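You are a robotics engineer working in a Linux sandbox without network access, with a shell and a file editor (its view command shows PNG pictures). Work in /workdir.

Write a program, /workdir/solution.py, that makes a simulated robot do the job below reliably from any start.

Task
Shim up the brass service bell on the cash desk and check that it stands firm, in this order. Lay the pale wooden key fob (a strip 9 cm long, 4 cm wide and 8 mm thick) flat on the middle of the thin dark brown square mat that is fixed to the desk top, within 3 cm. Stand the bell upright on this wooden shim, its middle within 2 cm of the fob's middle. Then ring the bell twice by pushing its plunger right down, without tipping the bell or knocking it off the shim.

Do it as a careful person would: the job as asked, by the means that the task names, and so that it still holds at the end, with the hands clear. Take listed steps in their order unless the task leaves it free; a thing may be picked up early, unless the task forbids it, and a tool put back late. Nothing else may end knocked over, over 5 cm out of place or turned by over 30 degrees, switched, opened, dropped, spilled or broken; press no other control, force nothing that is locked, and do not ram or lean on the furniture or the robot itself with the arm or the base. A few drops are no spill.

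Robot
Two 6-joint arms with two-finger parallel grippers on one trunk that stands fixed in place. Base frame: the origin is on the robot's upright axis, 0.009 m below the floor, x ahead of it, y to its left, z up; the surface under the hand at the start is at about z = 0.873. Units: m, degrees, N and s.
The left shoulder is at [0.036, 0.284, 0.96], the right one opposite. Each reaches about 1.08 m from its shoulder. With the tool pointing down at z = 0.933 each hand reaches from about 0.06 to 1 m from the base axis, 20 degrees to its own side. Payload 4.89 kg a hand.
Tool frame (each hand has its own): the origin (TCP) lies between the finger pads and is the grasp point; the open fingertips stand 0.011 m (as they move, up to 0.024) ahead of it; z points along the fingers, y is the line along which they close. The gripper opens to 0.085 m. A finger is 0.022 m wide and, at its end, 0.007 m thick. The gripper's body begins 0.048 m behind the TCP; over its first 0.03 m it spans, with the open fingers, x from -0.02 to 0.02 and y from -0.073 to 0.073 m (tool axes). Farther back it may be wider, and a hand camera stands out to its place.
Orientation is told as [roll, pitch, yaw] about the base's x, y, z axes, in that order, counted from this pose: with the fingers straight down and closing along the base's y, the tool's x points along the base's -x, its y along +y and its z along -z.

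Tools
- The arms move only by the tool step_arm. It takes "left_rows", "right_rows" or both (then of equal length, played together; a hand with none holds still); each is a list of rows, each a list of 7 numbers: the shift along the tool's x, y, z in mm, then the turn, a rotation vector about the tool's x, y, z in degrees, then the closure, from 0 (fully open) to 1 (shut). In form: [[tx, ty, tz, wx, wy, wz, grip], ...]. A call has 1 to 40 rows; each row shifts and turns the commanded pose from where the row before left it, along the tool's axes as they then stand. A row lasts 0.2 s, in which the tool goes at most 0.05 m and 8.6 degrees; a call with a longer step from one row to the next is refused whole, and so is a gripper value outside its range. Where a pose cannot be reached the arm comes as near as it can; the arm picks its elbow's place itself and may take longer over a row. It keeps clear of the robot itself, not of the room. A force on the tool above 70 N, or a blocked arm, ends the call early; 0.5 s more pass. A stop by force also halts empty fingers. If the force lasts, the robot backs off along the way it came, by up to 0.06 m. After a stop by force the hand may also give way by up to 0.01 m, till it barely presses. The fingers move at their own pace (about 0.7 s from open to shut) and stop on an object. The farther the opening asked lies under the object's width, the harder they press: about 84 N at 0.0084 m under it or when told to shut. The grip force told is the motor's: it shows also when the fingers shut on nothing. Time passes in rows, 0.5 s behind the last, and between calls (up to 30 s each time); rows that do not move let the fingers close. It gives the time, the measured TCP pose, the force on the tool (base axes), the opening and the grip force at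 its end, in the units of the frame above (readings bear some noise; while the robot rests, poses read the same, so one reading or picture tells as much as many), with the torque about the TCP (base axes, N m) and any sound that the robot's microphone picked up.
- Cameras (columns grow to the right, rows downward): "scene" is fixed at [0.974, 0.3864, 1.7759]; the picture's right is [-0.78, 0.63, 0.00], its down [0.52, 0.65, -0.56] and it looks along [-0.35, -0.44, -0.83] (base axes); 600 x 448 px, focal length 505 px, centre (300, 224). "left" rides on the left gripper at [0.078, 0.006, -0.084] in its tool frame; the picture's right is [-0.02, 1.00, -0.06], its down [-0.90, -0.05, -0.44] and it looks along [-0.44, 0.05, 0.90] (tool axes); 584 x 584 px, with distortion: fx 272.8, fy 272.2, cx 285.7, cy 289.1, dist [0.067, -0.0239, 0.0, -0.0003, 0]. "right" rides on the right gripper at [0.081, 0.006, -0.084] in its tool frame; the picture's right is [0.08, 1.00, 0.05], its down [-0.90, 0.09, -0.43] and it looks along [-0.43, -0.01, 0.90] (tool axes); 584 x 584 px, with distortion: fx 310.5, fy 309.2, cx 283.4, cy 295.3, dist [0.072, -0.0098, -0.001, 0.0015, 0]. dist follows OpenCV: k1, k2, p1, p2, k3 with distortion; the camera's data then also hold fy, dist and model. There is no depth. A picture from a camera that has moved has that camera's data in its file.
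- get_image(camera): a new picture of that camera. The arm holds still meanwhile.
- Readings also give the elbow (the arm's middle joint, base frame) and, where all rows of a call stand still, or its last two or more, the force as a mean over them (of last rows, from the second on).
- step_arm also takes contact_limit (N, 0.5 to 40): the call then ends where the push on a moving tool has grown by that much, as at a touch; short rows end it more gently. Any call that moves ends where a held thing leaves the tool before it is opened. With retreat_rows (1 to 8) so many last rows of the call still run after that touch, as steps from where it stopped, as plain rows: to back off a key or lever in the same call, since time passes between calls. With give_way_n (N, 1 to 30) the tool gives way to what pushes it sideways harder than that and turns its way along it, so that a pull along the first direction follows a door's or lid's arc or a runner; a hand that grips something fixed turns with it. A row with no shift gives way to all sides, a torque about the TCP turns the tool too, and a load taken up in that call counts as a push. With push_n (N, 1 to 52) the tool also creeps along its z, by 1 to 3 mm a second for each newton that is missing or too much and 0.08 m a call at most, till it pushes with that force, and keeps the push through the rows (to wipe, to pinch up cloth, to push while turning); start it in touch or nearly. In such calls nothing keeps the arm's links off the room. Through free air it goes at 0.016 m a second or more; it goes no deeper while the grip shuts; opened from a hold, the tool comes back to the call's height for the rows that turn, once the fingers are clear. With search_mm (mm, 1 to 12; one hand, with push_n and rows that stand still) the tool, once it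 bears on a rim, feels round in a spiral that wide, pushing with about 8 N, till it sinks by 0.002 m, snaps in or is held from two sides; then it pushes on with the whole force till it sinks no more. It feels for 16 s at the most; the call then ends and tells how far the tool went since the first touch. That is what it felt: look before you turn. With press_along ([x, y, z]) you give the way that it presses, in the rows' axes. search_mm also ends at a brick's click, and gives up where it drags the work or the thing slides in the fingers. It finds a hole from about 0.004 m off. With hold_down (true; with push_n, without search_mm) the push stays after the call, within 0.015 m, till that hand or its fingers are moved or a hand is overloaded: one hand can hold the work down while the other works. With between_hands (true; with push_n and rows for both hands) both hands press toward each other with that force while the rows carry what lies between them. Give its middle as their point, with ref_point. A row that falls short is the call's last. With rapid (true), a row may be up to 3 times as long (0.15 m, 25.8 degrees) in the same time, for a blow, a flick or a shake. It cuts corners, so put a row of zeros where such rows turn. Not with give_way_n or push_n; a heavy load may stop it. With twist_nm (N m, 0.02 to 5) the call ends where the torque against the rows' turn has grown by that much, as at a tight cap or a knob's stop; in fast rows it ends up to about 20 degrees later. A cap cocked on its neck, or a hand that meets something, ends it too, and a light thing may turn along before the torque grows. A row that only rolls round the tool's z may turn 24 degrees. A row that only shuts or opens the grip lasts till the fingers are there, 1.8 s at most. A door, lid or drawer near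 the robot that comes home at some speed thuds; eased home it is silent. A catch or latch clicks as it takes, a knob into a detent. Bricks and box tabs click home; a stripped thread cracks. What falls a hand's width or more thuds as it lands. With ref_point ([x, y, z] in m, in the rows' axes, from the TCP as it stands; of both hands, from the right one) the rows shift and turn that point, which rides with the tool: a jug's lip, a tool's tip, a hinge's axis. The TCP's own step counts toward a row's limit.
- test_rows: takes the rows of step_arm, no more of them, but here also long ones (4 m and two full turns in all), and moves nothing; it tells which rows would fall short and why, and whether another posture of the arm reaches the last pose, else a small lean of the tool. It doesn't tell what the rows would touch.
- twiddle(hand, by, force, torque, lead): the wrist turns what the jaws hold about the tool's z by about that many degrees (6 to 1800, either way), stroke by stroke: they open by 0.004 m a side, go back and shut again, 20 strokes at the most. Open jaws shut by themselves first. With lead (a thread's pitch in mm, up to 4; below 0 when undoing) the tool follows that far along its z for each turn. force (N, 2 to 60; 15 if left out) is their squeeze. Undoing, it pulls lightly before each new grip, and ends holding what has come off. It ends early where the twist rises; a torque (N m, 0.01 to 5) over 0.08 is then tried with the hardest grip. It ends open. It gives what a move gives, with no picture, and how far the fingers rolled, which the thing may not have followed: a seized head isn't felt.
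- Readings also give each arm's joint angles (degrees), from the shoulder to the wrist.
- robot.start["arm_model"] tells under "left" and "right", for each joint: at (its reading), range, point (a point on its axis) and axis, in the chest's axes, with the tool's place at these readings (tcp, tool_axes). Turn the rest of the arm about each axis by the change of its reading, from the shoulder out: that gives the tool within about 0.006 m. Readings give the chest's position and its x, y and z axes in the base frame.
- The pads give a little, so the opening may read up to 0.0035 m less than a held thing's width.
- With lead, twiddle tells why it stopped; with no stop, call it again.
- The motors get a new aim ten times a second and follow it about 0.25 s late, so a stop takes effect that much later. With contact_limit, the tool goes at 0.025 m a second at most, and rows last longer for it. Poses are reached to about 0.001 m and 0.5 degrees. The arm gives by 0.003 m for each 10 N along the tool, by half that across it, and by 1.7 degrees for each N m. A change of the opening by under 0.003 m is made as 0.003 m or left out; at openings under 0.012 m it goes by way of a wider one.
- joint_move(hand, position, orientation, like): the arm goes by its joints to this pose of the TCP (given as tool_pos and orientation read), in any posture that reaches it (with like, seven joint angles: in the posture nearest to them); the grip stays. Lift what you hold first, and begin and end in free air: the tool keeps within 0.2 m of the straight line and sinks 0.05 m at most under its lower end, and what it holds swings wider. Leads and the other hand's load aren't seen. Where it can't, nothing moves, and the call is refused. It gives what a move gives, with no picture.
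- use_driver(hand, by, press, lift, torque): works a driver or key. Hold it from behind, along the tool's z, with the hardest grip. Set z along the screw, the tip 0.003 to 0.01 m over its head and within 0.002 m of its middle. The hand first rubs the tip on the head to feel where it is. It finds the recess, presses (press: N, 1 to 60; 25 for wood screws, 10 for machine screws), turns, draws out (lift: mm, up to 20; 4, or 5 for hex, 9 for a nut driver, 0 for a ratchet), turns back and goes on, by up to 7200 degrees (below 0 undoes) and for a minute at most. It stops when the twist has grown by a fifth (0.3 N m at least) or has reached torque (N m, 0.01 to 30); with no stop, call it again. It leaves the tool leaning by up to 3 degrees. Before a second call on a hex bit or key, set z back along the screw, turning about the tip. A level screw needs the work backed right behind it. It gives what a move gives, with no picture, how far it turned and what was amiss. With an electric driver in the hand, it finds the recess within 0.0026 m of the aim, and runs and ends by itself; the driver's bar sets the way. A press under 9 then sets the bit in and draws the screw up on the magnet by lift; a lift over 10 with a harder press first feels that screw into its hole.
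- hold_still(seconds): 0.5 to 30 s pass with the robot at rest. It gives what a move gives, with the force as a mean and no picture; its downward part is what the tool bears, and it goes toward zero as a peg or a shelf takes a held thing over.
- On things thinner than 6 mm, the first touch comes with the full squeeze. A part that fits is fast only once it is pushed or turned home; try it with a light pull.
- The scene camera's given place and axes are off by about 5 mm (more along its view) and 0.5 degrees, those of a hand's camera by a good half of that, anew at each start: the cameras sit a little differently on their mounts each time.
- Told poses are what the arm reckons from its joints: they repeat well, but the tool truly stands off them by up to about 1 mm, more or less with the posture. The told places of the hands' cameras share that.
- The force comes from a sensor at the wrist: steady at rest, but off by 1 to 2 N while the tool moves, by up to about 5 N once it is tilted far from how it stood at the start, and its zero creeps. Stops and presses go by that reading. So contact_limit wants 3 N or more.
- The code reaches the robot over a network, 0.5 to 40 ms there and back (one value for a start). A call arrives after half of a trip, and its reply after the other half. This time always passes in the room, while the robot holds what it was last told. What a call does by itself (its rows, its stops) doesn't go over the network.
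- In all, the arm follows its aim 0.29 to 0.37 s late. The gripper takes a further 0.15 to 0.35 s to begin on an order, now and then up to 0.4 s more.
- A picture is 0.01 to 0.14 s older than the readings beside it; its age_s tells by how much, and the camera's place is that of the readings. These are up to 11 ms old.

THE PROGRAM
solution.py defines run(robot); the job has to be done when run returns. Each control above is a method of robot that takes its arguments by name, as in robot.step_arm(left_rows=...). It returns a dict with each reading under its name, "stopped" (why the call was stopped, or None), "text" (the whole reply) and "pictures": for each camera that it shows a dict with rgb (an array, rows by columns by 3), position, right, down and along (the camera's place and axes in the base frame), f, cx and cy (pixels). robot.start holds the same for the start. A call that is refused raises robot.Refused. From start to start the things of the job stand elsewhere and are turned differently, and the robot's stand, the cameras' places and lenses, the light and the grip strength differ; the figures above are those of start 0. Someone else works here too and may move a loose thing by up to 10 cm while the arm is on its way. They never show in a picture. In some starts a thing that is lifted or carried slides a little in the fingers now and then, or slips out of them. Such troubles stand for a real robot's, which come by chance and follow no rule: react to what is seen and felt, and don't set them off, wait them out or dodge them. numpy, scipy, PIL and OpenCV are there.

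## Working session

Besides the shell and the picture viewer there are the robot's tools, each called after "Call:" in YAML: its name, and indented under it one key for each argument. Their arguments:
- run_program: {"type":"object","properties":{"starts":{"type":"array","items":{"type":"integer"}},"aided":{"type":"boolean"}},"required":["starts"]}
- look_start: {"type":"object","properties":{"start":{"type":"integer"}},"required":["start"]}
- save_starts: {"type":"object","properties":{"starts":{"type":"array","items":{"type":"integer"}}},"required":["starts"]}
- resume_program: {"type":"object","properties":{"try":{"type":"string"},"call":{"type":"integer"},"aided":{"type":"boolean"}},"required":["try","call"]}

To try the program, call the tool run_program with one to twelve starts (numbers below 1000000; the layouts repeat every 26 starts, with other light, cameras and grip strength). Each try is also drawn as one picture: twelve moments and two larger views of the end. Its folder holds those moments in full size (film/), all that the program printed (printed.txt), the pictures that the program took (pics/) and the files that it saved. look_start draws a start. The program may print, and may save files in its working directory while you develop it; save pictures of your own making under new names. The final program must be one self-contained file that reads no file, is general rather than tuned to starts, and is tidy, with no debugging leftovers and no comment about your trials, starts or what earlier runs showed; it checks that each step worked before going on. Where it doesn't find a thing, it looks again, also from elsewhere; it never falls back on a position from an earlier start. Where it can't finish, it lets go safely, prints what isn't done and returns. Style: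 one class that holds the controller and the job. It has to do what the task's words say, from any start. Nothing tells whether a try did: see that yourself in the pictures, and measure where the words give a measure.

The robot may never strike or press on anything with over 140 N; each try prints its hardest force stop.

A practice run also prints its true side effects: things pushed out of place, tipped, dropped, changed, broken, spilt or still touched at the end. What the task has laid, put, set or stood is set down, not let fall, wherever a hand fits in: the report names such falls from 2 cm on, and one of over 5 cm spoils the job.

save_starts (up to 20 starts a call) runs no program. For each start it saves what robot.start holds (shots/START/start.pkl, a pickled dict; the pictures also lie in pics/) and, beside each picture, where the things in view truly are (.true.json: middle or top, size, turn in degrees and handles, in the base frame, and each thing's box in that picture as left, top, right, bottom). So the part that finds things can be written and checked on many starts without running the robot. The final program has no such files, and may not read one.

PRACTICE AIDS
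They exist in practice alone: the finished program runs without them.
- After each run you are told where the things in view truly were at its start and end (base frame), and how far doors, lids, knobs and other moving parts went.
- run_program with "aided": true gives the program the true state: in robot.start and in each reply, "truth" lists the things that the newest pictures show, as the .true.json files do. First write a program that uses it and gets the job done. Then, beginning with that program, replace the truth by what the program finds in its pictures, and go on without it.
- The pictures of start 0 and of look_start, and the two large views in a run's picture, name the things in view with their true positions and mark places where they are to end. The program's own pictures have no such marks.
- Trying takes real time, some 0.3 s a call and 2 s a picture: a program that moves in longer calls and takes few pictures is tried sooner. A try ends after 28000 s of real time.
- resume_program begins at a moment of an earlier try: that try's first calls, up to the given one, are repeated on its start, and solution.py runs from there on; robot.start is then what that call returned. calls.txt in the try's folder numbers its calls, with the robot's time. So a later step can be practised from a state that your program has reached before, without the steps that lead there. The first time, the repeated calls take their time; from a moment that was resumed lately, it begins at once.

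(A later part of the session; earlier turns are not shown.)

```bash
cd /workdir/dev && cat p_head.py p_cam.py p_find.py
```

```text
"""Lay the key fob on the mat, stand the service bell on it and ring the bell twice.

The mat lies beyond the reach of a hand that points straight down, so the hand
works leaning outward with its camera on top. A pose is [x, y, z, heading, lean]:
the TCP, the compass direction in which the fingers lean, and by how much.
Lengths are in metres, angles in degrees and forces in newtons.
"""
from itertools import combinations, islice, product
from types import SimpleNamespace

import cv2
import numpy as np
from scipy import ndimage
from scipy.optimize import least_squares
from scipy.spatial.transform import Rotation

UP = np.array([0.0, 0.0, 1.0])
QUARTER_TURN = np.array([0.0, 90.0])  # from along to across
SIDE = {"left": 1, "right": -1}
JAW_OPEN = 0.085
FINGER_HALF_WIDTH = 0.011
ARM_GIVE = 0.00065  # of the outstretched arm, for each newton of downward push
ROLL_LIMIT = 171.0
SPARE_REACH = 0.012  # never used up, so that the elbow stays bent and high
BALL_UNDERSIDE = np.array([(x, y, 0.4 * (x * x + y * y) - 1)
                           for x, y in product(np.linspace(-0.8, 0.8, 6), repeat=2)])
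TRAVEL_HEIGHT = 0.14
CARRY_HEIGHT = {"fob": 0.042, "bell": 0.025}  # low, so that a slip does no harm
LOW_CLUTTER = 0.016  # what is lower than this may be missing from the map

WORK_MIDDLE, WORK_HALF = (0.76, 0.0), 0.46  # the square before the robot that is searched
MAP_SPACING = 0.003
# Margins around the clutter: how wide, how high, and what it costs to enter them.
MARGINS = ((0.0, 0.0, 6.0), (0.012, 0.01, 1.4), (0.024, 0.018, 0.3))
# The left hand's x, y, heading and lean for waiting and for looking; mirrored for the right.
PARK = (0.32, 0.6, -150.0, 0.0)
LOOKOUTS = ((0.58, 0.3, -95.0, 30.0), (0.5, 0.1, -55.0, 30.0), (0.54, -0.15, -62.0, 30.0),
            (0.69, -0.1, -80.0, 32.0), (0.72, 0.12, -30.0, 45.0))
# How far the scene, left and right cameras may sit off their told poses (metres and radians).
MOUNT_PLAY = np.outer([1.0, 0.6, 0.6], [0.005, 0.005, 0.008, 0.009, 0.009, 0.009])
PRINT_HEIGHT = 0.001  # most marks on the desk are on cards and labels

MAT_THICKNESS = 0.002
FOB_THICKNESS = 0.008
SLAB_SIZES = {"mat": np.outer(np.arange(0.142, 0.18, 0.006), [1, 1]),
              "fob": np.outer([0.92, 0.99, 1.06], [0.09, 0.04])}
LEVEL = {"mat": MAT_THICKNESS, "fob": FOB_THICKNESS, "bell": 0.0}
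BELL_RADII = (0.0365, 0.0395, 0.0425)
# The bell in units of its radius: (radius, height) along its profile, and its plunger's top.
BELL_PROFILE = np.array([(1.0, 0.0), (1.0, 0.13), (0.94, 0.33), (0.87, 0.52), (0.76, 0.71),
                         (0.62, 0.86), (0.45, 0.98), (0.22, 1.07)])
PLUNGER_TOP = 1.36
PLUNGER_TRAVEL = 0.003

SQUARING_TURN = 14.0  # about the skew at which the fob jams between shutting jaws
FOB_TOLERANCE = 0.024
BELL_TOLERANCE = 0.011
RING_FORCE, RING_FORCE_LIMIT = 12.0, 52.0
RINGS = 2
MAX_MISHAPS = 24


def way(heading):
    """Level unit vector(s) of a heading."""
    angle = np.radians(heading)
    return np.stack([np.cos(angle), np.sin(angle), np.zeros_like(angle)], -1)


def apart(a, b):
    """Level distance between two places."""
    return np.hypot(a[0] - b[0], a[1] - b[1])


def skew_of(heading, other):
    """The angle between two lines, from -90 to 90."""
    return (heading - other + 90) % 180 - 90


def moved(pose, shift):
    return np.r_[pose[:3] + shift, pose[3:]]


def turned(pose, angle):
    return pose + [0.0, 0.0, 0.0, angle, 0.0]


def tool_axes(heading, lean):
    """The tool's x, y and z axes as columns."""
    cos, sin = np.cos(np.radians(lean)), np.sin(np.radians(lean))
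    ahead = way(heading)
    return np.stack([cos * ahead + sin * UP, way(heading - 90.0), sin * ahead - cos * UP], 1)


def fingertip(width):
    """How far the fingertips stand ahead of the TCP; they swing forward as they shut."""
    return np.sqrt(0.06 ** 2 - (width / 2 - 0.005) ** 2) - 0.0356


def tip_pose(point, heading, lean, width):
    """The pose that puts the lowest edge of the leaning fingertips at a point."""
    tip = tool_axes(heading, lean) @ [-FINGER_HALF_WIDTH, 0.0, fingertip(width)]
    return np.r_[point - tip, heading, lean]


def hand_boxes(width):
    """Boxes (low corner, high corner) in tool axes that enclose fingers, links and body."""
    jaw, tip = width / 2, fingertip(width)
    half = [(0.011, jaw, jaw + 0.009, tip - 0.02, tip),
            (0.011, jaw, jaw + 0.016, tip - 0.045, tip - 0.02),
            (0.015, max(jaw - 0.004, 0.0), jaw + 0.031, tip - 0.07, tip - 0.045),
            (0.02, 0.0, 0.073, -0.1, -0.058),
            (0.044, 0.0, 0.046, -0.18, -0.078)]
    boxes = [((-x, y0, z0), (x, y1, z1)) for x, y0, y1, z0, z1 in half]
    boxes += [((-x, -y1, z0), (x, -y0, z1)) for x, y0, y1, z0, z1 in half]
    return np.array(boxes)


def hand_points(width):
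    """Points in tool axes that fill the hand."""
    return np.concatenate([
        list(product(*(np.linspace(a, b, int((b - a) / 0.014) + 2) for a, b in zip(low, high))))
        for low, high in hand_boxes(width)])


def blur(image, sigma):
    return cv2.GaussianBlur(image, (0, 0), sigma)


class BellShimmer:
    """Sees the desk, drives the arms and does the job. A step that fails raises RuntimeError."""

    def __init__(self, robot):
        self.robot = robot
        self.reading = robot.start
        self.arms = {hand: self.measure_arm(hand) for hand in SIDE}
        self.arm = self.arms["left"]  # the one at work
        self.lookout_height = min(arm.pose[2] for arm in self.arms.values())
        self.mounts = {camera: np.zeros(6) for camera in ("scene", "left", "right")}
        self.desk = None
        self.overview = []
        self.clutter = None
        self.first_seen, self.things = {}, {}
        self.held = None
        self.bad_grips = []
        self.fob_laid = self.bell_stood = False
        self.rings = 0

    # ------------------------------------------------------------------ cameras

    def make_view(self, camera, picture):
        """A picture in log colours, with its camera and the pixels that the hand leaves free."""
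        view = SimpleNamespace(
            camera=camera, place=np.array(picture["position"], float),
            axes=np.array([picture[k] for k in ("right", "down", "along")], float).T,
            focal=(picture["f"], picture.get("fy", picture["f"])),
            centre=(picture["cx"], picture["cy"]), dist=picture.get("dist", np.zeros(5)),
            image=np.log(np.asarray(picture["rgb"], np.float32) + 12))
        view.free = np.zeros(view.image.shape[:2], np.uint8)
        view.free[2:-2, 2:-2] = 1
        if camera in SIDE:
            place, axes = self.measured(camera)
            for low, high in hand_boxes(self.reading[camera + "_width"]):
                corners = np.array(list(product(*zip(low - 0.002, high + 0.002))))
                pixels = self.project(view, place + corners @ axes.T)
                cv2.fillConvexPoly(view.free, cv2.convexHull(pixels.astype(np.int32)), 0)
        return view

    def look(self, camera=None):
        camera = camera or self.arm.hand
        return self.make_view(camera, self.robot.get_image(camera=camera)["pictures"][camera])

    def eye(self, view):
        """The camera's place and axes, corrected for how it sits on its mount."""
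        mount = self.mounts[view.camera]
        return view.place + view.axes @ mount[:3], view.axes @ cv2.Rodrigues(mount[3:])[0]

    def project(self, view, points):
        place, axes = self.eye(view)
        local = (points - place) @ axes
        depth = np.maximum(local[..., 2], 0.005)
        x, y = local[..., 0] / depth, local[..., 1] / depth
        k1, k2, p1, p2, k3 = view.dist
        r2 = np.minimum(x * x + y * y, 3.0)
        gain = 1 + r2 * (k1 + r2 * (k2 + r2 * k3)) + np.clip(2 * (p1 * y + p2 * x), -0.1, 0.1)
        pixels = np.stack([x * gain + p2 * r2, y * gain + p1 * r2], -1) * view.focal + view.centre
        return np.clip(pixels, -8000, 8000).astype(np.float32)

    def sample(self, view, points, spacing=0.0):
        """Colours at a 2-D array of points that lie `spacing` apart, and which are in sight."""
        pixels = self.project(view, points)
        stride = spacing * view.focal[0] / abs(view.place[2] - points[0, 0, 2])
        image = blur(view.image, 0.4 * stride) if stride > 1 else view.image
        return (cv2.remap(image, pixels, None, cv2.INTER_LINEAR, borderMode=cv2.BORDER_REPLICATE),
                cv2.remap(view.free, pixels, None, cv2.INTER_NEAREST) > 0)

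    @staticmethod
    def grid(middle, half, spacing):
        """A level square of points around a middle; rows run along x, columns along y."""
        steps = np.arange(-round(half / spacing), round(half / spacing) + 1) * spacing
        x, y = np.meshgrid(steps, steps, indexing="ij")
        return np.stack([x, y, np.zeros_like(x)], -1) + middle

    def texture(self, view, points, spacing):
        """The fine pattern that a view shows on a grid, and where it is in sight."""
        colours, seen = self.sample(view, points, spacing)
        grey = colours.mean(2)
        return blur(grey, 0.7) - blur(grey, 2.5), ndimage.binary_erosion(seen, iterations=2)

    def find_desk(self, views, heights):
        """The height at which the views' patterns agree best."""
        scores = []
        for height in heights:
            points = self.grid([*WORK_MIDDLE, height], WORK_HALF, 0.005)
            patterns = [np.tanh(pattern / 0.08) * seen
                        for pattern, seen in (self.texture(v, points, 0.005) for v in views)]
            scores.append((sum(patterns) ** 2).sum() / sum((p ** 2).sum() for p in patterns))
        return heights[int(np.argmax(scores))]

    def calibrate(self, views):
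        """Refine the camera mounts and the desk's height from marks that are seen twice."""
        spacing, half, slack = 0.00125, 12, 12
        points = self.grid([*WORK_MIDDLE, self.desk], WORK_HALF, spacing)
        flats = [self.texture(view, points, spacing) for view in views]
        whole = [ndimage.minimum_filter(seen, 2 * half + 1) for _, seen in flats]
        inner = np.zeros(points.shape[:2], bool)
        inner[half + slack:-half - slack, half + slack:-half - slack] = True
        pairs = []
        for i, j in combinations(range(len(views)), 2):
            shared = (whole[i] & whole[j] & inner).astype(np.uint8)
            marks = cv2.goodFeaturesToTrack(flats[i][0], 80, 0.002, 12, mask=shared, blockSize=7)
            spots = []
            for col, row in [] if marks is None else marks[:, 0].astype(int):
                patch, field = (flats[k][0][row - r:row + r + 1, col - r:col + r + 1]
                                for k, r in ((i, half), (j, half + slack)))
                shift = self.match(patch, field)
                if shift is not None:
                    spots.append([points[row, col], points[row, col] + [*shift * spacing, 0]])
            if spots:
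                pairs.append([(views[k], (seen - self.eye(views[k])[0]) @ self.eye(views[k])[1])
                              for k, seen in zip((i, j), np.swapaxes(spots, 0, 1))])

        def misses(values, noise):
            self.mounts = dict(zip(self.mounts, values[1:].reshape(3, 6) * MOUNT_PLAY))
            self.desk = points[0, 0, 2] + 0.01 * values[0]
            errors = [values]
            for pair in pairs:
                hits = []
                for view, rays in pair:
                    place, axes = self.eye(view)
                    rays = rays @ axes.T
                    hits.append(place + rays * (self.desk + PRINT_HEIGHT - place[2]) / rays[:, 2:])
                gaps = (hits[0] - hits[1])[:, :2] / noise
                size = (gaps ** 2).sum(1, keepdims=True)
                errors.append((gaps / np.sqrt(1 + size / 4)).ravel())
            return np.concatenate(errors)

        values = np.r_[0.0, (np.array(list(self.mounts.values())) / MOUNT_PLAY).ravel()]
        for noise in (0.004, 0.0015, 0.0006, 0.0004):
            values = least_squares(misses, values, args=(noise,), max_nfev=25).x
        misses(values, 1.0)

    @staticmethod
    def match(patch, field):
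        """Where a patch lies in a field, in cells from its middle; None if it isn't there."""
        fit = cv2.matchTemplate(field, patch, cv2.TM_CCOEFF_NORMED)
        row, col = np.unravel_index(fit.argmax(), fit.shape)
        if fit.max() < 0.75 or min(row, col) == 0 or max(row, col) == len(fit) - 1:
            return None
        fine = [(a - c) / (2 * (a - 2 * b + c) - 1e-9)
                for a, b, c in (fit[row - 1:row + 2, col], fit[row, col - 1:col + 2])]
        return np.array([row, col]) + fine - len(fit) // 2

    # ------------------------------------------------------------------ finding things

    @staticmethod
    def make_thing(kind, place, heading, size, slant=(0.0, 0.0)):
        """A slab by the middle of its top, length and width; the bell by its foot and radius."""
        return SimpleNamespace(kind=kind, place=np.array(place, float), heading=heading,
                               size=np.array(size, float), slant=np.array(slant, float))

    def slopes(self, view, points, spacing):
        """Colour gradients along x and y on a grid (zero where hidden), and what is in sight."""
        colours, seen = self.sample(view, points, spacing)
        seen = ndimage.binary_erosion(seen, iterations=2)
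        return np.stack(np.gradient(blur(colours, 1.0), axis=(0, 1))) * seen[..., None], seen

    @staticmethod
    def peaks(score, count):
        cells = np.argwhere((score == ndimage.maximum_filter(score, 11)) & (score > 0))
        return sorted(map(tuple, cells), key=lambda cell: -score[cell])[:count]

    def guess_slabs(self, kind, views, middle, half):
        """Places where four straight edges enclose a rectangle the size of the mat or the fob."""
        spacing = 0.002
        points = self.grid(middle, half + 0.08, spacing)
        sizes = SLAB_SIZES[kind]
        slopes, seen = zip(*(self.slopes(view, points, spacing) for view in views))
        slope = sum(slopes) / np.maximum(sum(seen), 0.6 * len(views))[..., None].astype(np.float32)
        count = len(points)
        best, shape = np.zeros((count, count)), np.zeros((count, count, 3))

        def edge_strength(along, length):
            """Edges with the slab to their left and right; the likelier shading counts more."""
            reach = int(0.4 * length / spacing)
            line = np.zeros((2 * reach + 1, 2 * reach + 1), np.float32)
            cells = np.round(reach + np.outer(along[:2], np.linspace(-reach, reach, 200)))
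            np.add.at(line, tuple(cells.astype(int)), 1 / 200)
            leftward = cv2.filter2D(slope[1] * along[0] - slope[0] * along[1], -1, line)
            strength = np.tanh(np.linalg.norm(leftward, axis=2) / 0.07)
            shading = np.tanh(leftward[..., 0] / 0.02) * (0.4 if kind == "fob" else -0.4)
            return strength * (1 + shading), strength * (1 - shading)

        def shifted(image, offset):
            move = np.float32([[1, 0, -offset[1] / spacing], [0, 1, -offset[0] / spacing]])
            return cv2.warpAffine(image, move, (count, count))

        for heading in np.arange(0.0, 90, 3) if kind == "mat" else np.arange(0.0, 180, 6):
            along, across = way(heading).astype(np.float32), way(heading + 90).astype(np.float32)
            sides, ends = edge_strength(along, sizes[0, 0]), edge_strength(across, sizes[0, 1])
            for length, width in sizes:
                to_side, to_end = across * width / 2, along * length / 2
                score = (shifted(sides[0], -to_side) * shifted(sides[1], to_side)
                         * shifted(ends[0], to_end) * shifted(ends[1], -to_end))
                shape[score > best] = heading, length, width
                best = np.maximum(best, score)
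        busy = blur(np.linalg.norm(slope, axis=(0, 3)), 0.15 * sizes[0, 1] / spacing)
        return [self.make_thing(kind, points[cell], shape[cell][0], shape[cell][1:])
                for cell in self.peaks(best / (busy + 0.02), 16)]

    def guess_bells(self, views, middle, half):
        """Places where edges run round the outline that a bell would have in each view."""
        spacing = 0.002
        points = self.grid(middle, half + 0.08, spacing)
        places = points[::2, ::2].astype(np.float32)
        votes, voters = np.zeros((2, len(BELL_RADII), *places.shape[:2]))
        for view in views:
            slope, seen = self.slopes(view, points, spacing)
            offset = places - self.eye(view)[0]
            for normal in way(np.arange(0.0, 360, 15)).astype(np.float32):
                square = np.linalg.norm(slope[0] * normal[0] + slope[1] * normal[1], axis=2)
                askew = np.linalg.norm(slope[0] * normal[1] - slope[1] * normal[0], axis=2)
                edge = np.dstack([np.maximum(square - 2 * askew, 0) / (square + 0.05), seen])
                for k, radius in enumerate(BELL_RADII):
                    reach = self.bell_shadow(radius, offset @ normal, -offset[0, 0, 2]).max(0)
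                    cells = (places + reach[..., None] * normal - points[0, 0]) / spacing
                    cells = cells[..., 1::-1].astype(np.float32)
                    found = cv2.remap(edge, cells, None, cv2.INTER_LINEAR)
                    votes[k] += found[..., 0]
                    voters[k] += found[..., 1]
        score = votes / (voters + 10)
        return [self.make_thing("bell", places[cell], 0.0, [BELL_RADII[score.argmax(0)[cell]]])
                for cell in self.peaks(score.max(0), 6)]

    @staticmethod
    def bell_shadow(radius, aside, height):
        """For each ring of the bell, how far from its axis it hides the desk from an eye."""
        return np.array([(aside + r) * height / (height - z) - aside
                         for r, z in BELL_PROFILE * radius])

    def outline(self, thing, view):
        """Points on a thing's outline as a view would show it, and their outward normals."""
        if thing.kind == "bell":
            normals = way(np.arange(0.0, 360, 7.5))
            offset = thing.place - self.eye(view)[0]
            ring = self.bell_shadow(thing.size[0], normals @ offset, -offset[2]).argmax(0)
            radius, height = (BELL_PROFILE[ring] * thing.size[0]).T
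            return thing.place + normals * radius[:, None] + UP * height[:, None], normals
        side = np.repeat(np.arange(4), 12)
        normals = way(thing.heading + 90.0 * side)
        out = thing.size[side % 2] / 2
        aside = np.tile(np.linspace(-0.41, 0.41, 12), 4) * thing.size[1 - side % 2]
        offsets = normals * out[:, None] + np.cross(UP, normals) * aside[:, None]
        offsets[:, 2] = offsets[:, :2] @ thing.slant
        return thing.place + offsets, normals

    def edges(self, thing, view, reach):
        """Planes through the eye that touch the edges found within `reach` of the outline.

        Their normals are scaled so that distances from them come out in pixels.
        """
        points, normals = self.outline(thing, view)
        eye = self.eye(view)[0]
        pixel = np.linalg.norm(thing.place - eye) / view.focal[0]
        reach = max(reach, 2.5 * pixel)
        offsets = np.arange(-reach - 2 * pixel, reach + 2 * pixel, pixel / 4)
        tangents = np.cross(UP, normals)
        rays = points[:, None] + normals[:, None] * offsets[:, None]
        strips = [self.sample(view, rays + tangents[:, None] * pixel * k) for k in range(-2, 3)]
        colours, seen = np.mean([s[0] for s in strips], 0), strips[2][1].all(1)
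        steep = np.linalg.norm(ndimage.gaussian_filter1d(colours, 3, axis=1, order=1), axis=2) * 4
        crests = steep * (steep == ndimage.maximum_filter1d(steep, 5, axis=1))
        crests *= abs(offsets) < reach
        best = np.arange(len(points)), (crests * np.exp(-(offsets / reach) ** 2)).argmax(1)
        planes = np.cross(rays[best] - eye, tangents)
        planes /= np.linalg.norm(planes, axis=1, keepdims=True) * max(pixel, 0.0007)
        return SimpleNamespace(view=view, eye=eye, planes=planes, seen=seen,
                               found=seen & (crests[best] > 0.015))

    def fit(self, guess, views, reach=0.006, free_height=False):
        """Fit a thing's outline to the edges in the views; its support is the share that fits."""
        def varied(values):
            return self.make_thing(
                guess.kind, guess.place + values[:3] * [1e-3, 1e-3, 2e-3 * free_height],
                guess.heading + values[3], guess.size + values[6:] * 1e-3,
                guess.slant + values[4:6] * 0.01 * free_height)

        def gaps(thing, edges):
            return ((self.outline(thing, edges.view)[0] - edges.eye) * edges.planes).sum(1)

        def misses(values):
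            thing = varied(values)
            return np.concatenate([0.05 * values] + [gaps(thing, e)[e.found] for e in sightings])

        values = np.zeros(6 + len(guess.size))
        for share in (1.0, 0.6, 0.4):
            sightings = [self.edges(varied(values), view, reach * share) for view in views]
            sightings = [e for e in sightings if e.seen.mean() > 0.4]
            result = least_squares(misses, values, loss="cauchy", f_scale=0.7, max_nfev=12)
            values = result.x.clip(-15, 15)
        thing = varied(values)
        shares = [(e.found & (abs(gaps(thing, e)) < 1)).sum() / e.seen.sum() for e in sightings]
        thing.views = [e.view for e, share in zip(sightings, shares) if share > 0.55]
        thing.support = np.mean(sorted(shares)[len(shares) // 3:]) if shares else 0.0
        return thing

    def traits(self, thing, view):
        """How light and warm a thing is for its ground, how two-toned, patterned and distinct."""
        points, normals = self.outline(thing, view)
        middle = points.mean(0)
        rings = middle + (points - middle) * np.linspace(0.04, 0.85, 20)[:, None, None]
        outside = points + normals * np.linspace(0.007, 0.016, 4)[:, None, None]
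        face, core, border, around, desk = (
            np.median(colours[seen] if seen.any() else colours[0], 0)
            for colours, seen in (self.sample(view, part) for part in (
                rings, rings[:11], rings[13:], outside, self.grid(thing.place, 0.15, 0.01))))
        colours, seen = self.sample(view, rings)
        ripple = abs(colours[4:] - 2 * colours[2:-2] + colours[:-4]).mean(2)
        ripple *= seen[4:] & seen[:-4]
        colours, seen = self.sample(view, points + 0.0025 * np.stack([-normals, normals]))
        steps = np.linalg.norm(colours[0] - colours[1], axis=1)[seen.any(0)]
        ground = desk if thing.kind == "bell" else around
        return ((face - ground)[:2].mean(), (face - desk) @ [1, 0, -1],
                np.linalg.norm(core - border), np.percentile(ripple, 96), np.median(steps))

    def is_likely(self, thing):
        """Whether a fitted outline has the size and the looks of its kind."""
        if not thing.views or thing.support < 0.6:
            return False
        traits = np.median([self.traits(thing, view) for view in thing.views], 0)
        light, warmth, two_tone, pattern, contrast = traits
        thing.merit = thing.support ** 2 * (len(thing.views) + 1)
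        if thing.kind == "bell":
            return (0.034 < thing.size[0] < 0.046 and thing.support * contrast > 0.25
                    and warmth > -0.3 and light < 0.4 and two_tone > 0.25 and pattern > 0.15)
        length, width = thing.size
        if thing.kind == "mat":
            thing.merit /= two_tone + 0.05
            return (0.135 < length < 0.185 and abs(length - width) < 0.008 and thing.support > 0.8
                    and light < 0.02 and two_tone < 0.08)
        thing.merit /= pattern + 0.05
        return (0.075 < length < 0.104 and 0.031 < width < 0.047 and thing.support * contrast > 0.3
                and light > 0 and abs(warmth) < 0.45 and two_tone < 0.22 and pattern < 0.13)

    def is_another(self, thing):
        """Whether a match is a look-alike: of another size, or lying there since the survey."""
        first = self.first_seen.get(thing.kind)
        if first is None or apart(first.place, thing.place) < 0.02:
            return False
        if abs(thing.size / first.size - 1).max() > 0.12:
            return True
        before = self.fit(thing, self.overview, reach=0.003)
        return before.support > 0.8 and apart(before.place, thing.place) < 0.004

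    def find(self, kind, views, middle=WORK_MIDDLE, half=WORK_HALF, rests=(0.0,)):
        """The best match near a place, resting at one of these heights over the desk, or None."""
        for rest in rests:
            level = [*middle[:2], self.desk + LEVEL[kind] + rest]
            guesses = (self.guess_bells(views, level, half) if kind == "bell"
                       else self.guess_slabs(kind, views, level, half))
            fits = [self.fit(guess, views, free_height=len(rests) > 1) for guess in guesses]
            likely = [fit for fit in fits if self.is_likely(fit) and not self.is_another(fit)]
            if likely:
                return max(likely, key=lambda thing: thing.merit)
        return None

    def confirm(self, thing, view):
        """The thing as one view shows it at or close by its known place, or None."""
        seen = self.fit(thing, [view], reach=0.005)
        if seen.support > 0.68 and abs(seen.size - thing.size).max() < 0.004:
            *_, contrast = self.traits(seen, view)
            if contrast > 0.3:
                return seen
        rest = thing.place[2] - self.desk - LEVEL[thing.kind]
        return self.find(thing.kind, [view], thing.place, 0.03, [rest])
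```

```bash
cd /workdir/dev && cat p_map.py p_move.py
```

```text
    # ------------------------------------------------------------------ obstacles

    def agreement(self, views, points):
        """How well the views' patterns agree on a grid, and how much of that may be chance."""
        total = energy = count = 0
        for view in views:
            colours, seen = self.sample(view, points, MAP_SPACING)
            seen = ndimage.binary_erosion(seen, iterations=2)
            pattern = np.tanh((colours - blur(colours, 1.2)) / 0.05) * seen[..., None]
            total, energy, count = total + pattern, energy + (pattern ** 2).sum(2), count + seen
        shared = blur((total ** 2).sum(2) - energy, 1.5) * (count > 2)
        return (shared / blur((count - 1) * (energy + 0.05 * count) + 0.3, 1.5),
                np.maximum(1.6 / np.maximum(count, 1), 0.25))

    def map_clutter(self, views):
        """Heights of whatever stands on the desk: where the views agree above its level."""
        levels = np.arange(-0.008, 0.105, 0.004)
        points = self.grid([*WORK_MIDDLE, self.desk], WORK_HALF, MAP_SPACING)
        score, chance = np.swapaxes([self.agreement(views, points + UP * z) for z in levels], 0, 1)
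        levels = levels[:, None, None]
        needed = np.maximum(score.max(0), score[2] + 0.1)
        # The desk shows through clear things, so a strong peak high up needn't be the best one.
        needed = np.where(levels > 0.035, np.minimum(needed, chance + 0.08), needed)
        peak = score >= np.max([needed, chance, ndimage.maximum_filter1d(score, 9, axis=0)], 0)
        height = ndimage.median_filter((levels * peak * (levels > 0.01))[:-1].max(0), 3)
        for thing in self.things.values():
            offset = (points - thing.place) @ way(thing.heading + QUARTER_TURN).T
            if thing.kind == "bell":
                height[np.linalg.norm(offset, axis=2) < thing.size[0] + 0.008] = 0
            else:
                height[(abs(offset) < thing.size / 2 + 0.005).all(2)] = 0
        labels, count = ndimage.label(ndimage.binary_dilation(height > 0, iterations=3))
        surplus = (peak * (score - chance)).max(0) * (height > 0)
        evidence = ndimage.sum(surplus, labels, np.arange(count + 1))
        height = ndimage.grey_opening(height * (evidence[labels] > 20), 2)
        disc = cv2.getStructuringElement(cv2.MORPH_ELLIPSE, (13, 13))
        return ndimage.grey_closing(height, footprint=disc)

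    def obstacles(self, with_bell):
        """The clutter's heights within each margin, and the bell's too if it is in the way."""
        height = self.clutter
        if with_bell:
            bell = self.things["bell"]
            points = self.grid([*WORK_MIDDLE, bell.place[2]], WORK_HALF, MAP_SPACING)
            out = np.linalg.norm(points - bell.place, axis=2)
            dome = PLUNGER_TOP * np.sqrt(np.maximum(bell.size[0] ** 2 - out ** 2, 0))
            height = np.maximum(height, dome)
        return np.array([
            ndimage.maximum_filter(height + over * (height > 0), 2 * round(wide / MAP_SPACING) + 1)
            for wide, over, _ in MARGINS])

    def depths(self, points, obstacles):
        """How deep points lie in the obstacles, for each margin."""
        cells = np.round((points[:, :2] - WORK_MIDDLE) / MAP_SPACING).astype(int)
        rows, cols = np.clip(cells + len(self.clutter) // 2, 0, len(self.clutter) - 1).T
        return obstacles[:, rows, cols] - np.maximum(points[:, 2] - self.desk, 0.002)

    def intrusion(self, points, obstacles):
        """A cost for how many of the points lie in the obstacles or in their margins."""
        inside = np.clip(self.depths(points, obstacles) / 0.01, 0, 1).sum(1)
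        return np.sqrt(inside) @ [cost for *_, cost in MARGINS]

    def crowding(self, arm, pose, hand, obstacles):
        """The intrusion of hand and arm in a pose; endless if they can't take it and rise."""
        risen = self.posture(arm, moved(pose, CARRY_HEIGHT["bell"] * UP))
        if risen.spare < SPARE_REACH + 0.004 or abs(risen.roll) > ROLL_LIMIT:
            return np.inf
        points = [pose[:3] + hand @ tool_axes(*pose[3:]).T, self.posture(arm, pose).underside]
        return self.intrusion(np.vstack(points), obstacles)

    # ------------------------------------------------------------------ arms

    def measured(self, hand):
        """The TCP's place and the tool's axes as last read."""
        turn = Rotation.from_euler("xyz", self.reading[hand + "_orientation"], degrees=True)
        return np.array(self.reading[hand + "_tool_pos"]), turn.as_matrix() * [-1, 1, -1]

    def sensed(self, name):
        return np.array(self.reading[f"{self.arm.hand}_{name}"])

    def measure_arm(self, hand):
        """An arm's dimensions, and the pose and opening that it is told to keep."""
        model = self.reading["arm_model"][hand]
        points, turns = np.array(model["point"]), np.array(model["axis"])
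        place, axes = self.measured(hand)
        heading = self.reading[hand + "_orientation"][2] - 180.0 * SIDE[hand]
        return SimpleNamespace(
            hand=hand, side=SIDE[hand], shoulder=points[0] + self.reading["chest position"],
            upper=np.linalg.norm(np.cross(points[3] - points[1], turns[1])),
            fore=np.linalg.norm(np.cross(points[4] - points[3], turns[1])),
            offset=abs((points[5] - points[0]) @ turns[1]),
            link=abs((points[6] - points[5]) @ turns[5]),
            tool=abs((model["tcp"] - points[5]) @ turns[6]),
            pose=np.r_[place, heading, 0.0], axes=axes, opening=JAW_OPEN)

    @staticmethod
    def posture(arm, pose):
        """How much further the arm could stretch in a pose, its wrist's roll, and its underside."""
        axes = tool_axes(*pose[3:])
        wrist = pose[:3] - arm.tool * axes[:, 2] - arm.shoulder
        skew = np.arcsin(min(arm.offset / np.hypot(*wrist[:2]), 1.0))
        bearing = np.degrees(np.arctan2(wrist[1], wrist[0]) + arm.side * skew)
        across = way(bearing + 90.0)
        link = np.cross(axes[:, 2], across)
        link /= np.linalg.norm(link)
        turn = np.degrees(np.arctan2(link @ axes[:, 1], link @ axes[:, 0]))
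        turn += 360 * np.round((pose[3] - bearing - turn) / 360)
        inward = -arm.side * arm.offset * across
        end = wrist - arm.link * link - inward  # of the forearm
        span = np.linalg.norm(end)
        cosine = min((arm.upper ** 2 + span ** 2 - arm.fore ** 2) / (2 * arm.upper * span), 1.0)
        elbow = arm.upper * (cosine * end + np.sqrt(1 - cosine ** 2) * np.cross(end, across)) / span
        balls = ([(elbow + k * inward, 0.085) for k in (0.0, 0.6, 1.15)]
                 + [(elbow + k * (end - elbow), 0.055) for k in (0.3, 0.55, 0.8)]
                 + [(end + k * inward, 0.055) for k in (-0.2, 0.25, 0.7)]
                 + [(end + inward - 0.03 * link, 0.055)])
        underside = np.vstack([at + radius * BALL_UNDERSIDE for at, radius in balls])
        return SimpleNamespace(spare=arm.upper + arm.fore - span, roll=180 + arm.side * turn,
                               underside=arm.shoulder + underside)

    def drawn_in(self, pose):
        """A pose, moved toward the shoulder if the arm is too short for it."""
        inward = (self.arm.shoulder - pose[:3]) * [1, 1, 0] / apart(self.arm.shoulder, pose)
        for _ in range(5):
            pose = moved(pose, inward * max(SPARE_REACH - self.posture(self.arm, pose).spare, 0.0))
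        return pose

    def move(self, *goals, pace=0.04, rest=0, **options):
        """Go through poses in straight lines. Returns whether the robot stopped on the way."""
        arm, path = self.arm, [self.arm.pose]
        for goal in goals:
            change = goal - path[-1]
            count = max(np.linalg.norm(change[:3]) / pace, np.linalg.norm(change[3:]) / 6, 1)
            path += map(self.drawn_in, np.linspace(path[-1], goal, int(np.ceil(count)) + 1)[1:])
        rows, closure = [], float(1 - arm.opening / JAW_OPEN)
        for before, pose in zip(path, path[1:]):
            turn = Rotation.from_matrix(arm.axes.T @ tool_axes(*pose[3:])).as_rotvec(degrees=True)
            shift = pose[:3] - before[:3]
            parts = int(max(np.linalg.norm(shift) / 0.048, np.linalg.norm(turn) / 8)) + 1
            for _ in range(parts):
                rows.append((np.r_[shift @ arm.axes * 1000, turn] / parts).tolist() + [closure])
                arm.axes = arm.axes @ Rotation.from_rotvec(turn / parts, degrees=True).as_matrix()
        arm.pose = path[-1]
        rows += [[0.0] * 6 + [closure]] * rest
        for first in range(0, len(rows), 40):
            batch = {arm.hand + "_rows": rows[first:first + 40]}
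            self.reading = self.robot.step_arm(**batch, **options)
            short = "out of reach" in self.reading["text"]
            if short or self.reading["stopped"]:
                self.adopt_pose()
                self.check_hold()
                if short:
                    raise RuntimeError("the arm fell short of a pose")
                if "contact_limit" not in options:
                    raise RuntimeError("the arm was " + self.reading["stopped"])
                return True
        self.check_hold()
        return False

    def adopt_pose(self):
        """Go on from where the hand is rather than from where it was sent."""
        place, axes = self.measured(self.arm.hand)
        heading = np.degrees(np.arctan2(axes[0, 1], -axes[1, 1]))
        base, *_, roll = self.sensed("joint angles")
        heading += 360 * np.round((self.arm.side * (roll - base - 180) - heading) / 360)
        lean = np.degrees(np.arctan2(axes[2, 0], -axes[2, 2]))
        self.arm.pose, self.arm.axes = np.r_[place, heading, lean], axes

    def shift(self, offset, **options):
        return self.move(moved(self.arm.pose, offset), **options)

    def set_jaws(self, opening):
        if opening != self.arm.opening:
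            self.arm.opening = opening
            self.move(rest=2)

    def check_hold(self):
        """Notice when the held thing has left the jaws; open them lest they catch it askew."""
        held = self.held
        if held and (self.sensed("width") < held.width - 0.006 or self.sensed("finger_force") < 4):
            self.held, self.things[held.kind].place[:2] = None, self.arm.pose[:2]
            self.set_jaws(min(held.width + 0.012, JAW_OPEN))
            raise RuntimeError(f"the {held.kind} slipped out of the fingers")

    def aloft(self, pose, height=TRAVEL_HEIGHT):
        return moved(pose, UP * (self.desk + height - pose[2]))

    def rise(self):
        if self.things and self.arm.pose[2] < self.desk + TRAVEL_HEIGHT - 0.002:
            self.move(self.aloft(self.arm.pose), pace=0.02)

    def travel(self, goal, pace=0.04):
        """Go over the things on the desk to a pose aloft, more upright during a wide turn."""
        self.rise()
        vias = []
        if abs(goal[3] - self.arm.pose[3]) > 170:
            middle = (self.arm.pose + goal)[:3] / 2
            middle[0] = min(middle[0], WORK_MIDDLE[0] - 0.1)
            vias = [np.r_[middle, pose[3], min(pose[4], 15.0)] for pose in (self.arm.pose, goal)]
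        self.move(*vias, goal, pace=pace, rest=1)

    def go_to_post(self, post):
        x, y, heading, lean = post
        side = self.arm.side
        self.travel(np.array([x, side * y, self.lookout_height, side * heading, lean]))

    def use(self, arm):
        """Bring an arm to work, with the other one parked out of its way."""
        if arm is not self.arm:
            self.go_to_post(LOOKOUTS[0])
            self.go_to_post(PARK)
            self.arm = arm
            self.go_to_post(LOOKOUTS[0])

    def tour(self):
        """Pictures of the whole desk from the working hand."""
        views = []
        for post in LOOKOUTS:
            self.go_to_post(post)
            views.append(self.look())
        return views
```

```bash
cd /workdir/dev && cat p_job.py
```

```text
    # ------------------------------------------------------------------ planning

    def stances(self, arm, point, width, obstacles):
        """(cost, pose) for each way to bring the fingertips to a point from the robot's side.

        The hand always leans somewhat, which keeps wrist and camera off what stands beyond.
        """
        out = point - arm.shoulder
        bearing, hand = np.degrees(np.arctan2(out[1], out[0])), hand_points(JAW_OPEN)
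        found = []
        for turn, lean in product((4, 12, 20, 28, 40, 320, 332, 340), range(24, 61, 3)):
            pose = tip_pose(point, bearing - arm.side * turn, lean, width)
            cost = self.crowding(arm, pose, hand, obstacles)
            if cost < np.inf:
                found.append((cost + ((lean - 24) / 10) ** 2 + min(abs(turn - 12) / 16, 4), pose))
        return sorted(found, key=lambda stance: stance[0])

    def fob_grips(self, arm, obstacles):
        """(cost, pose, opening) for each way to take the fob by its long sides, also askew."""
        fob, found = self.things["fob"], []
        for skew, play in product((0, -14, 14, -28, 28), (0.022, 0.012)):
            slant = np.radians(abs(skew))
            opening = fob.size[1] / np.cos(slant) + 2 * FINGER_HALF_WIDTH * np.tan(slant) + play
            hand = hand_points(opening)
            for heading, lean, along in product(fob.heading + np.arange(-540, 541, 180),
                                                range(0, 55, 6), (0, -0.014, 0.014)):
                point = fob.place - FOB_THICKNESS * UP + along * way(heading)
                pose = tip_pose(point, heading + skew, lean, opening)
                cost = max(self.crowding(arm, turned(pose, turn), hand, obstacles)
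                           for turn in {0.0, SQUARING_TURN * np.sign(skew)})
                if cost < np.inf:
                    cost += 1.5 * (play < 0.02) + 2.0 * (along != 0) + abs(skew) / 2
                    found.append((cost + self.misgiving(pose), pose, opening))
        return found

    def misgiving(self, pose):
        """A cost for repeating a grip that has failed."""
        return sum(8 * np.exp(-(((pose - bad) / [0.02, 0.02, 0.05, 25, 15]) ** 2).sum())
                   for bad in self.bad_grips)

    def plan_fob(self):
        """Take the fob to the mat or, if no one grip can, to where another grip can go on."""
        fob, mat = self.things["fob"], self.things["mat"]
        obstacles, plans = self.obstacles(with_bell=True), []
        stops = [(0.0, mat.place)]
        for x in np.linspace(fob.place[0], mat.place[0], 6)[1:4]:
            point = np.array([x, mat.place[1] / 2, self.desk])
            ground = self.grid(point, 0.05, 0.01).reshape(-1, 3)
            stops.append((60 + 3 * self.intrusion(ground, obstacles), point))
        for arm in self.arms.values():
            goals = [(detour + cost, goal) for detour, point in stops
                     for cost, goal in self.stances(arm, point, fob.size[1], obstacles)]
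            for cost, grip, opening in self.fob_grips(arm, obstacles):
                for goal_cost, goal in goals:
                    change = ((goal[3] - grip[3]) / 110) ** 2 + ((goal[4] - grip[4]) / 16) ** 2
                    plans.append(SimpleNamespace(cost=cost + goal_cost + change, arm=arm,
                                                 grip=grip, opening=opening, goal=goal))
        footprint = np.array(list(product(np.linspace(-0.5, 0.5, 7), (-0.5, 0, 0.5)))) * fob.size
        return self.best_routed(plans, fob, footprint, obstacles)

    def plan_bell(self):
        """Take the bell, low on its dome, to just short of the fob. One lean keeps it upright."""
        bell, fob = self.things["bell"], self.things["fob"]
        radius = self.first_seen["bell"].size[0]
        width = min(1.98 * radius, JAW_OPEN - 0.004)
        up_dome = UP * (np.interp(width / 2, *radius * BELL_PROFILE[:0:-1].T) - 0.002)
        obstacles, hand, plans = self.obstacles(with_bell=False), hand_points(JAW_OPEN), []
        for arm in self.arms.values():
            for goal_cost, stance in self.stances(arm, fob.place + up_dome, width, obstacles):
                goal = moved(stance, -0.1 * way(stance[3]))
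                for turn in range(-180, 181, 12):
                    grip = tip_pose(bell.place + up_dome, stance[3] + turn, stance[4], width)
                    cost = (goal_cost + self.crowding(arm, grip, hand, obstacles) + abs(turn) / 45
                            + 2 * (arm is not self.arm) + self.misgiving(grip))
                    plans.append(SimpleNamespace(cost=cost, arm=arm, grip=grip,
                                                 opening=JAW_OPEN, goal=goal))
        rim = radius * way(np.arange(0.0, 360, 20))[:, :2]
        return self.best_routed(plans, bell, np.vstack([rim, rim / 2]), obstacles)

    def best_routed(self, plans, thing, footprint, obstacles):
        """The cheapest plan for which there is a route."""
        def hopeful(plan):
            turning = plan.grip + (plan.goal - plan.grip) * [0.2, 0.2, 0.2, 0.5, 0.5]
            return plan.cost < np.inf and self.posture(plan.arm, turning).spare > 0

        foot = thing.place - LEVEL[thing.kind] * UP
        for plan in islice(filter(hopeful, sorted(plans, key=lambda plan: plan.cost)), 40):
            load = foot + footprint @ way(plan.grip[3] + QUARTER_TURN)
            load = (load - plan.grip[:3]) @ tool_axes(*plan.grip[3:])
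            plan.route = self.route(plan, load, CARRY_HEIGHT[thing.kind], obstacles)
            if plan.route is not None:
                return plan
        raise RuntimeError(f"no hand can take the {thing.kind} to its place")

    def route(self, plan, load, height, obstacles):
        """Poses that carry a load (points in tool axes) low, round the clutter if they can."""
        shift, turn = np.split(plan.goal - plan.grip, [3])
        hand = np.vstack([hand_points(plan.opening), load])
        shares = np.linspace(0, 1, int(max(np.linalg.norm(shift) / 0.02, abs(turn[0]) / 8)) + 2)
        best, best_cost = None, np.inf
        for bow, bend, haste in product(np.linspace(-0.3, 0.3, 9), (-0.1, 0.0, 0.1), (1.1, 2.5)):
            aside = bow * np.sin(np.pi * shares) + bend * np.sin(2 * np.pi * shares)
            curve = np.outer(shares, shift) + np.outer(aside, np.cross(UP, shift))
            poses = plan.grip + np.c_[curve, np.outer(np.minimum(haste * shares, 1), turn)]
            points = [pose[:3] + hand @ tool_axes(*pose[3:]).T for pose in poses]
            depths = [max(self.depths(at, obstacles)[1].max() - LOW_CLUTTER,
                          self.desk - at[:, 2].min()) for at in points]
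            lifts = np.maximum(ndimage.maximum_filter1d(depths, 3) + height, 0.015)
            poses[:, 2] += lifts
            tolls = [1 + 60 * lift + 0.5 * self.intrusion(at + lift * UP, obstacles)
                     + 0.1 * self.intrusion(at[-len(load):], obstacles)
                     for at, lift in zip(points, lifts)]
            cost = np.linalg.norm(np.gradient(poses[:, :3], axis=0), axis=1) @ tolls
            if cost < best_cost and all(self.posture(plan.arm, pose).spare > SPARE_REACH / 2
                                        for pose in poses):
                best, best_cost = poses, cost
        return best

    # ------------------------------------------------------------------ the job

    def survey(self):
        """Look the desk over with every camera; find its height, the things and the clutter."""
        views = [self.look(hand) for hand in SIDE]
        for self.arm in self.arms.values():
            self.go_to_post(PARK)
        views += [self.look("scene")] + self.tour()
        self.use(self.arms["left"])
        views += self.tour()
        self.desk = self.find_desk(views, self.lookout_height - np.arange(0.15, 0.5, 0.006))
        self.calibrate(views)
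        found = {kind: self.find(kind, views) for kind in LEVEL}
        missing = [kind for kind in found if found[kind] is None]
        if missing:
            self.lookout_height = self.desk + 0.2 + (self.lookout_height - self.desk - 0.15) % 0.12
            raise RuntimeError("not found on the desk: " + ", ".join(missing))
        self.overview, self.first_seen = views, found
        self.things = {kind: self.make_thing(kind, thing.place, thing.heading, thing.size)
                       for kind, thing in found.items()}
        self.clutter = self.map_clutter(views)

    def two_looks(self, place):
        """Pictures of a place from two points above it."""
        out = place - self.arm.shoulder
        heading = np.degrees(np.arctan2(out[1], out[0])) - self.arm.side * 25
        views = []
        self.rise()
        self.set_jaws(JAW_OPEN)
        for back in (0.12, 0.04):
            pose = np.r_[place - back * way(heading), heading, 33.0]
            self.travel(self.aloft(pose, TRAVEL_HEIGHT + 0.01))
            views.append(self.look())
        return views

    def locate(self, kind):
        """Find a thing afresh: first where it was last known, then over the whole desk."""
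        place, rests = self.things[kind].place, (0.0, 0.012, 0.025, 0.04, 0.057)
        for arm in (None, self.arm, *self.arms.values()):
            if arm:
                self.use(arm)
                sighted = self.find(kind, self.tour() + [self.look("scene")], rests=rests)
                if sighted is None:
                    continue
                place = sighted.place
            thing = self.find(kind, self.two_looks(place), place, 0.14, rests)
            if thing:
                self.things[kind] = self.settled(thing)
                return self.things[kind]
        raise RuntimeError(f"the {kind} is nowhere to be seen")

    def settled(self, thing):
        """A thing fitted anew as resting flat on the desk, mat or fob, if it is about that high."""
        mat, fob = self.things["mat"], self.things["fob"]
        floor = mat.place[2] if apart(thing.place, mat.place) < mat.size[0] / 2 else self.desk
        if thing.kind == "bell" and apart(thing.place, fob.place) < fob.size[1] / 2:
            floor = fob.place[2]
        level = floor + LEVEL[thing.kind]
        if thing.place[2] > level + (0.005 if thing.kind == "fob" else 0.009):
            return thing
        flat = self.make_thing(thing.kind, [*thing.place[:2], level], thing.heading, thing.size)
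        return self.fit(flat, thing.views, reach=0.005)

    def stays(self, kind):
        """Look where a thing is that the hand is making for, and return how far it is off."""
        known = self.things[kind]
        seen = self.confirm(known, self.look())
        if seen is None:
            raise RuntimeError(f"the {kind} is not where it was")
        self.things[kind] = seen
        if apart(seen.place, known.place) > 0.008 or abs(skew_of(seen.heading, known.heading)) > 8:
            raise RuntimeError(f"the {kind} has moved")
        return seen.place - known.place

    def reach_for(self, kind, plan, hover):
        """Bring the open jaws just over a thing, looking on the way. Returns the grip pose."""
        self.use(plan.arm)
        self.travel(self.aloft(plan.grip))
        self.set_jaws(JAW_OPEN)
        grip = moved(plan.grip, self.stays(kind))
        self.set_jaws(plan.opening)
        if self.move(moved(grip, hover * UP), pace=0.01, rest=1, contact_limit=5):
            self.bad_grips.append(plan.grip)
            raise RuntimeError(f"the hand met something on its way to the {kind}")
        self.adopt_pose()
        return moved(grip, self.stays(kind))

    def lower_jaws(self, kind, grip, beyond):
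        """Let the open fingers down beside a thing, feeling for what is under them."""
        self.move(moved(grip, -beyond * UP), pace=0.002, rest=1, contact_limit=4)
        if self.sensed("tool_pos")[2] > grip[2] + min(0.0035 + 0.001 * len(self.bad_grips), 0.008):
            self.bad_grips.append(grip)
            raise RuntimeError(f"the fingers did not get down beside the {kind}")

    def square_up(self, skew, width):
        """Turn a slab that lies askew between the jaws; it would jam if they only shut on it."""
        if abs(skew) > 10:
            pose, opening = self.arm.pose, self.arm.opening
            try:
                self.set_jaws(width - 0.002)
                self.move(turned(pose, SQUARING_TURN * np.sign(skew)), rest=1)
            finally:
                self.set_jaws(opening)
            self.move(pose, rest=1)

    def grasp(self, kind, plan, width, squeeze):
        """Shut the jaws and check by their opening that they hold the thing squarely."""
        self.set_jaws(width - squeeze)
        opening = float(self.sensed("width"))
        if abs(opening - width) > 0.8 * squeeze or self.sensed("finger_force") < 4:
            self.bad_grips.append(plan.grip)
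            self.set_jaws(plan.opening)
            raise RuntimeError(f"the jaws did not get the {kind}")
        self.held = SimpleNamespace(kind=kind, width=opening)

    def release(self):
        """Open the jaws and draw them off what they have set down."""
        width, self.held = self.held.width, None
        self.set_jaws(min(width + 0.025, JAW_OPEN))
        self.shift(0.02 * UP - 0.015 * self.arm.axes[:, 2], pace=0.01)

    def lay_fob(self):
        plan, width = self.plan_fob(), self.first_seen["fob"].size[1]
        grip = self.reach_for("fob", plan, 0.025)
        self.lower_jaws("fob", grip, 0.008)
        swing = (fingertip(width) - fingertip(plan.opening)) * np.cos(np.radians(grip[4]))
        self.shift((swing + 0.0008) * UP)
        fob = self.things["fob"]
        self.square_up(skew_of(grip[3], fob.heading), width)
        self.grasp("fob", plan, width, 0.006)

        pinch = self.arm.pose[:3] - tip_pose(np.zeros(3), *grip[3:], width)[:3]
        goal = moved(plan.goal, way(plan.goal[3]) * ((pinch - fob.place) @ way(grip[3])))
        self.move(plan.route[0], pace=0.015)
        self.move(*plan.route[1:], np.r_[goal[:2], plan.route[-1][2:]], pace=0.025, rest=1)
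        self.move(moved(goal, -0.008 * UP), pace=0.003, contact_limit=5)
        if self.arm.pose[2] > goal[2] + 0.005:
            # It has touched with one end first; pressed on, it pivots flat between the pads.
            self.move(moved(goal, -0.03 * UP), pace=0.003, contact_limit=24)
        fob.place[:2] = self.arm.pose[:2]
        self.release()
        self.fob_laid = self.lies_right(self.locate("fob"))
        if not self.fob_laid:
            raise RuntimeError("the fob does not lie on the middle of the mat yet")

    def lies_right(self, fob):
        mat = self.things["mat"]
        flat = fob.place[2] < mat.place[2] + FOB_THICKNESS + 0.001
        return flat and apart(fob.place, mat.place) < FOB_TOLERANCE

    def stand_bell(self):
        plan = self.plan_bell()
        self.lower_jaws("bell", self.reach_for("bell", plan, 0.04), 0.0)
        self.stays("bell")
        width = min(1.93 * self.first_seen["bell"].size[0], JAW_OPEN - 0.005)
        self.grasp("bell", plan, width, 0.01)
        bell = self.things["bell"]
        in_hand = bell.place - self.sensed("tool_pos")
        in_hand = Rotation.from_euler("z", (plan.goal - plan.grip)[3], degrees=True).apply(in_hand)

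        self.move(plan.route[0], pace=0.008)
        self.move(*plan.route[1:], pace=0.022, rest=1)
        fob = self.confirm(self.things["fob"], self.look())
        if fob is None or not self.lies_right(fob):
            farthest = np.argmax([apart(pose, self.things["mat"].place) for pose in plan.route])
            self.fob_laid = False
            self.move(*plan.route[farthest:][::-1], pace=0.022)
            raise RuntimeError("the fob is no longer seen on the middle of the mat")
        self.things["fob"] = fob

        self.shift((fob.place - self.sensed("tool_pos") - in_hand) * [1, 1, 0], pace=0.02, rest=1)
        bell.place = self.sensed("tool_pos") + in_hand
        seen = self.confirm(bell, self.look()) or bell
        self.shift((fob.place - seen.place) * [1, 1, 0], pace=0.005)
        if not self.shift(UP * (fob.place[2] - bell.place[2] - 0.014), pace=0.002, contact_limit=5):
            raise RuntimeError("the bell did not come to rest on the fob")
        self.release()
        self.bell_stood = self.stands_right(self.locate("bell"))
        if not self.bell_stood:
            raise RuntimeError("the bell does not stand on the middle of the fob yet")

    def stands_right(self, bell):
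        fob = self.things["fob"]
        seated = bell.place[2] < fob.place[2] + 0.001
        return seated and apart(bell.place, fob.place) < BELL_TOLERANCE

    def ring_bell(self):
        """Ring with the shut fingertips, then see that the bell has stayed on the shim."""
        top = self.things["bell"].place + PLUNGER_TOP * self.first_seen["bell"].size[0] * UP
        stances = self.stances(self.arm, top, 0.0, self.obstacles(with_bell=False))
        if not stances:
            raise RuntimeError("the plunger is out of reach")
        touch = stances[0][1]
        self.travel(self.aloft(touch))
        self.move(moved(touch, 0.03 * UP), pace=0.02, rest=1)
        touch = moved(touch, self.stays("bell"))
        self.set_jaws(0.0)
        while self.rings < RINGS:
            self.move(moved(touch, 0.008 * UP), pace=0.008, rest=1)
            self.adopt_pose()
            rang = self.push_plunger(touch)
            self.rings += rang
            self.move(moved(touch, 0.015 * UP), pace=0.008)
            if not rang:
                raise RuntimeError("the bell did not ring")
        if not self.stands_right(self.locate("bell")):
            raise RuntimeError("the bell has left the shim")

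    def push_plunger(self, touch):
        """One stroke, deepened until the bell has sounded and the plunger gives no further."""
        idle, bottom = self.sensed("force")[2], moved(touch, -PLUNGER_TRAVEL * UP)
        self.move(bottom, moved(bottom, -RING_FORCE * ARM_GIVE * UP), pace=0.003, rest=2)
        heard = "click" in self.reading["text"]
        for _ in range(12):
            height = self.sensed("tool_pos")[2]
            self.shift(-5 * ARM_GIVE * UP, rest=2)
            heard = heard or "click" in self.reading["text"]
            force, sank = self.sensed("force")[2] - idle, height - self.sensed("tool_pos")[2]
            if heard and force > RING_FORCE and sank < 0.0005:
                return True
            if force > RING_FORCE_LIMIT or height < bottom[2] - 0.007:
                break
        return heard

    def recover(self):
        """Set down what is held, get the hand clear and see anew how things stand.

        What has slipped never counts as placed, wherever it has landed.
        """
        self.let_go()
        if not self.things:
            return
        if self.fob_laid:
            bell = self.locate("bell")
            if self.bell_stood and self.stands_right(bell):
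                return
            self.bell_stood, self.rings = False, 0
            if apart(bell.place, self.things["fob"].place) < 0.1:
                return  # the bell hides the fob, which is checked once the bell is lifted
        self.fob_laid = self.lies_right(self.locate("fob")) and self.fob_laid

    def let_go(self):
        if self.held:
            self.things[self.held.kind].place[:2] = self.arm.pose[:2]
            self.move(self.aloft(self.arm.pose, 0.0), pace=0.004, contact_limit=5)
            self.release()
        self.rise()

    def steps_left(self):
        steps = (("find the things", self.survey, self.things),
                 ("lay the fob on the mat", self.lay_fob, self.fob_laid),
                 ("stand the bell on the fob", self.stand_bell, self.bell_stood),
                 ("ring the bell twice", self.ring_bell, self.rings >= RINGS))
        return [(name, step) for name, step, done in steps if not done]

    def run(self):
        troubles = RuntimeError, ValueError, cv2.error, self.robot.Refused
        mishaps, upset = 0, False
        while (upset or self.steps_left()) and mishaps < MAX_MISHAPS:
            try:
                (self.recover if upset else self.steps_left()[0][1])()
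                upset = False
            except troubles as trouble:
                print(f"Trouble: {trouble}.")
                mishaps, upset = mishaps + 1, True
        try:
            self.let_go()
            self.go_to_post(LOOKOUTS[0])
        except troubles as trouble:
            print(f"Trouble in clearing the hand: {trouble}.")
        left = [name for name, _ in self.steps_left()] or ["check the result"] * upset
        if left:
            print("Not done: " + "; ".join(left) + ".")
        else:
            print("Done: the bell is shimmed and has rung twice.")


def run(robot):
    BellShimmer(robot).run()
```

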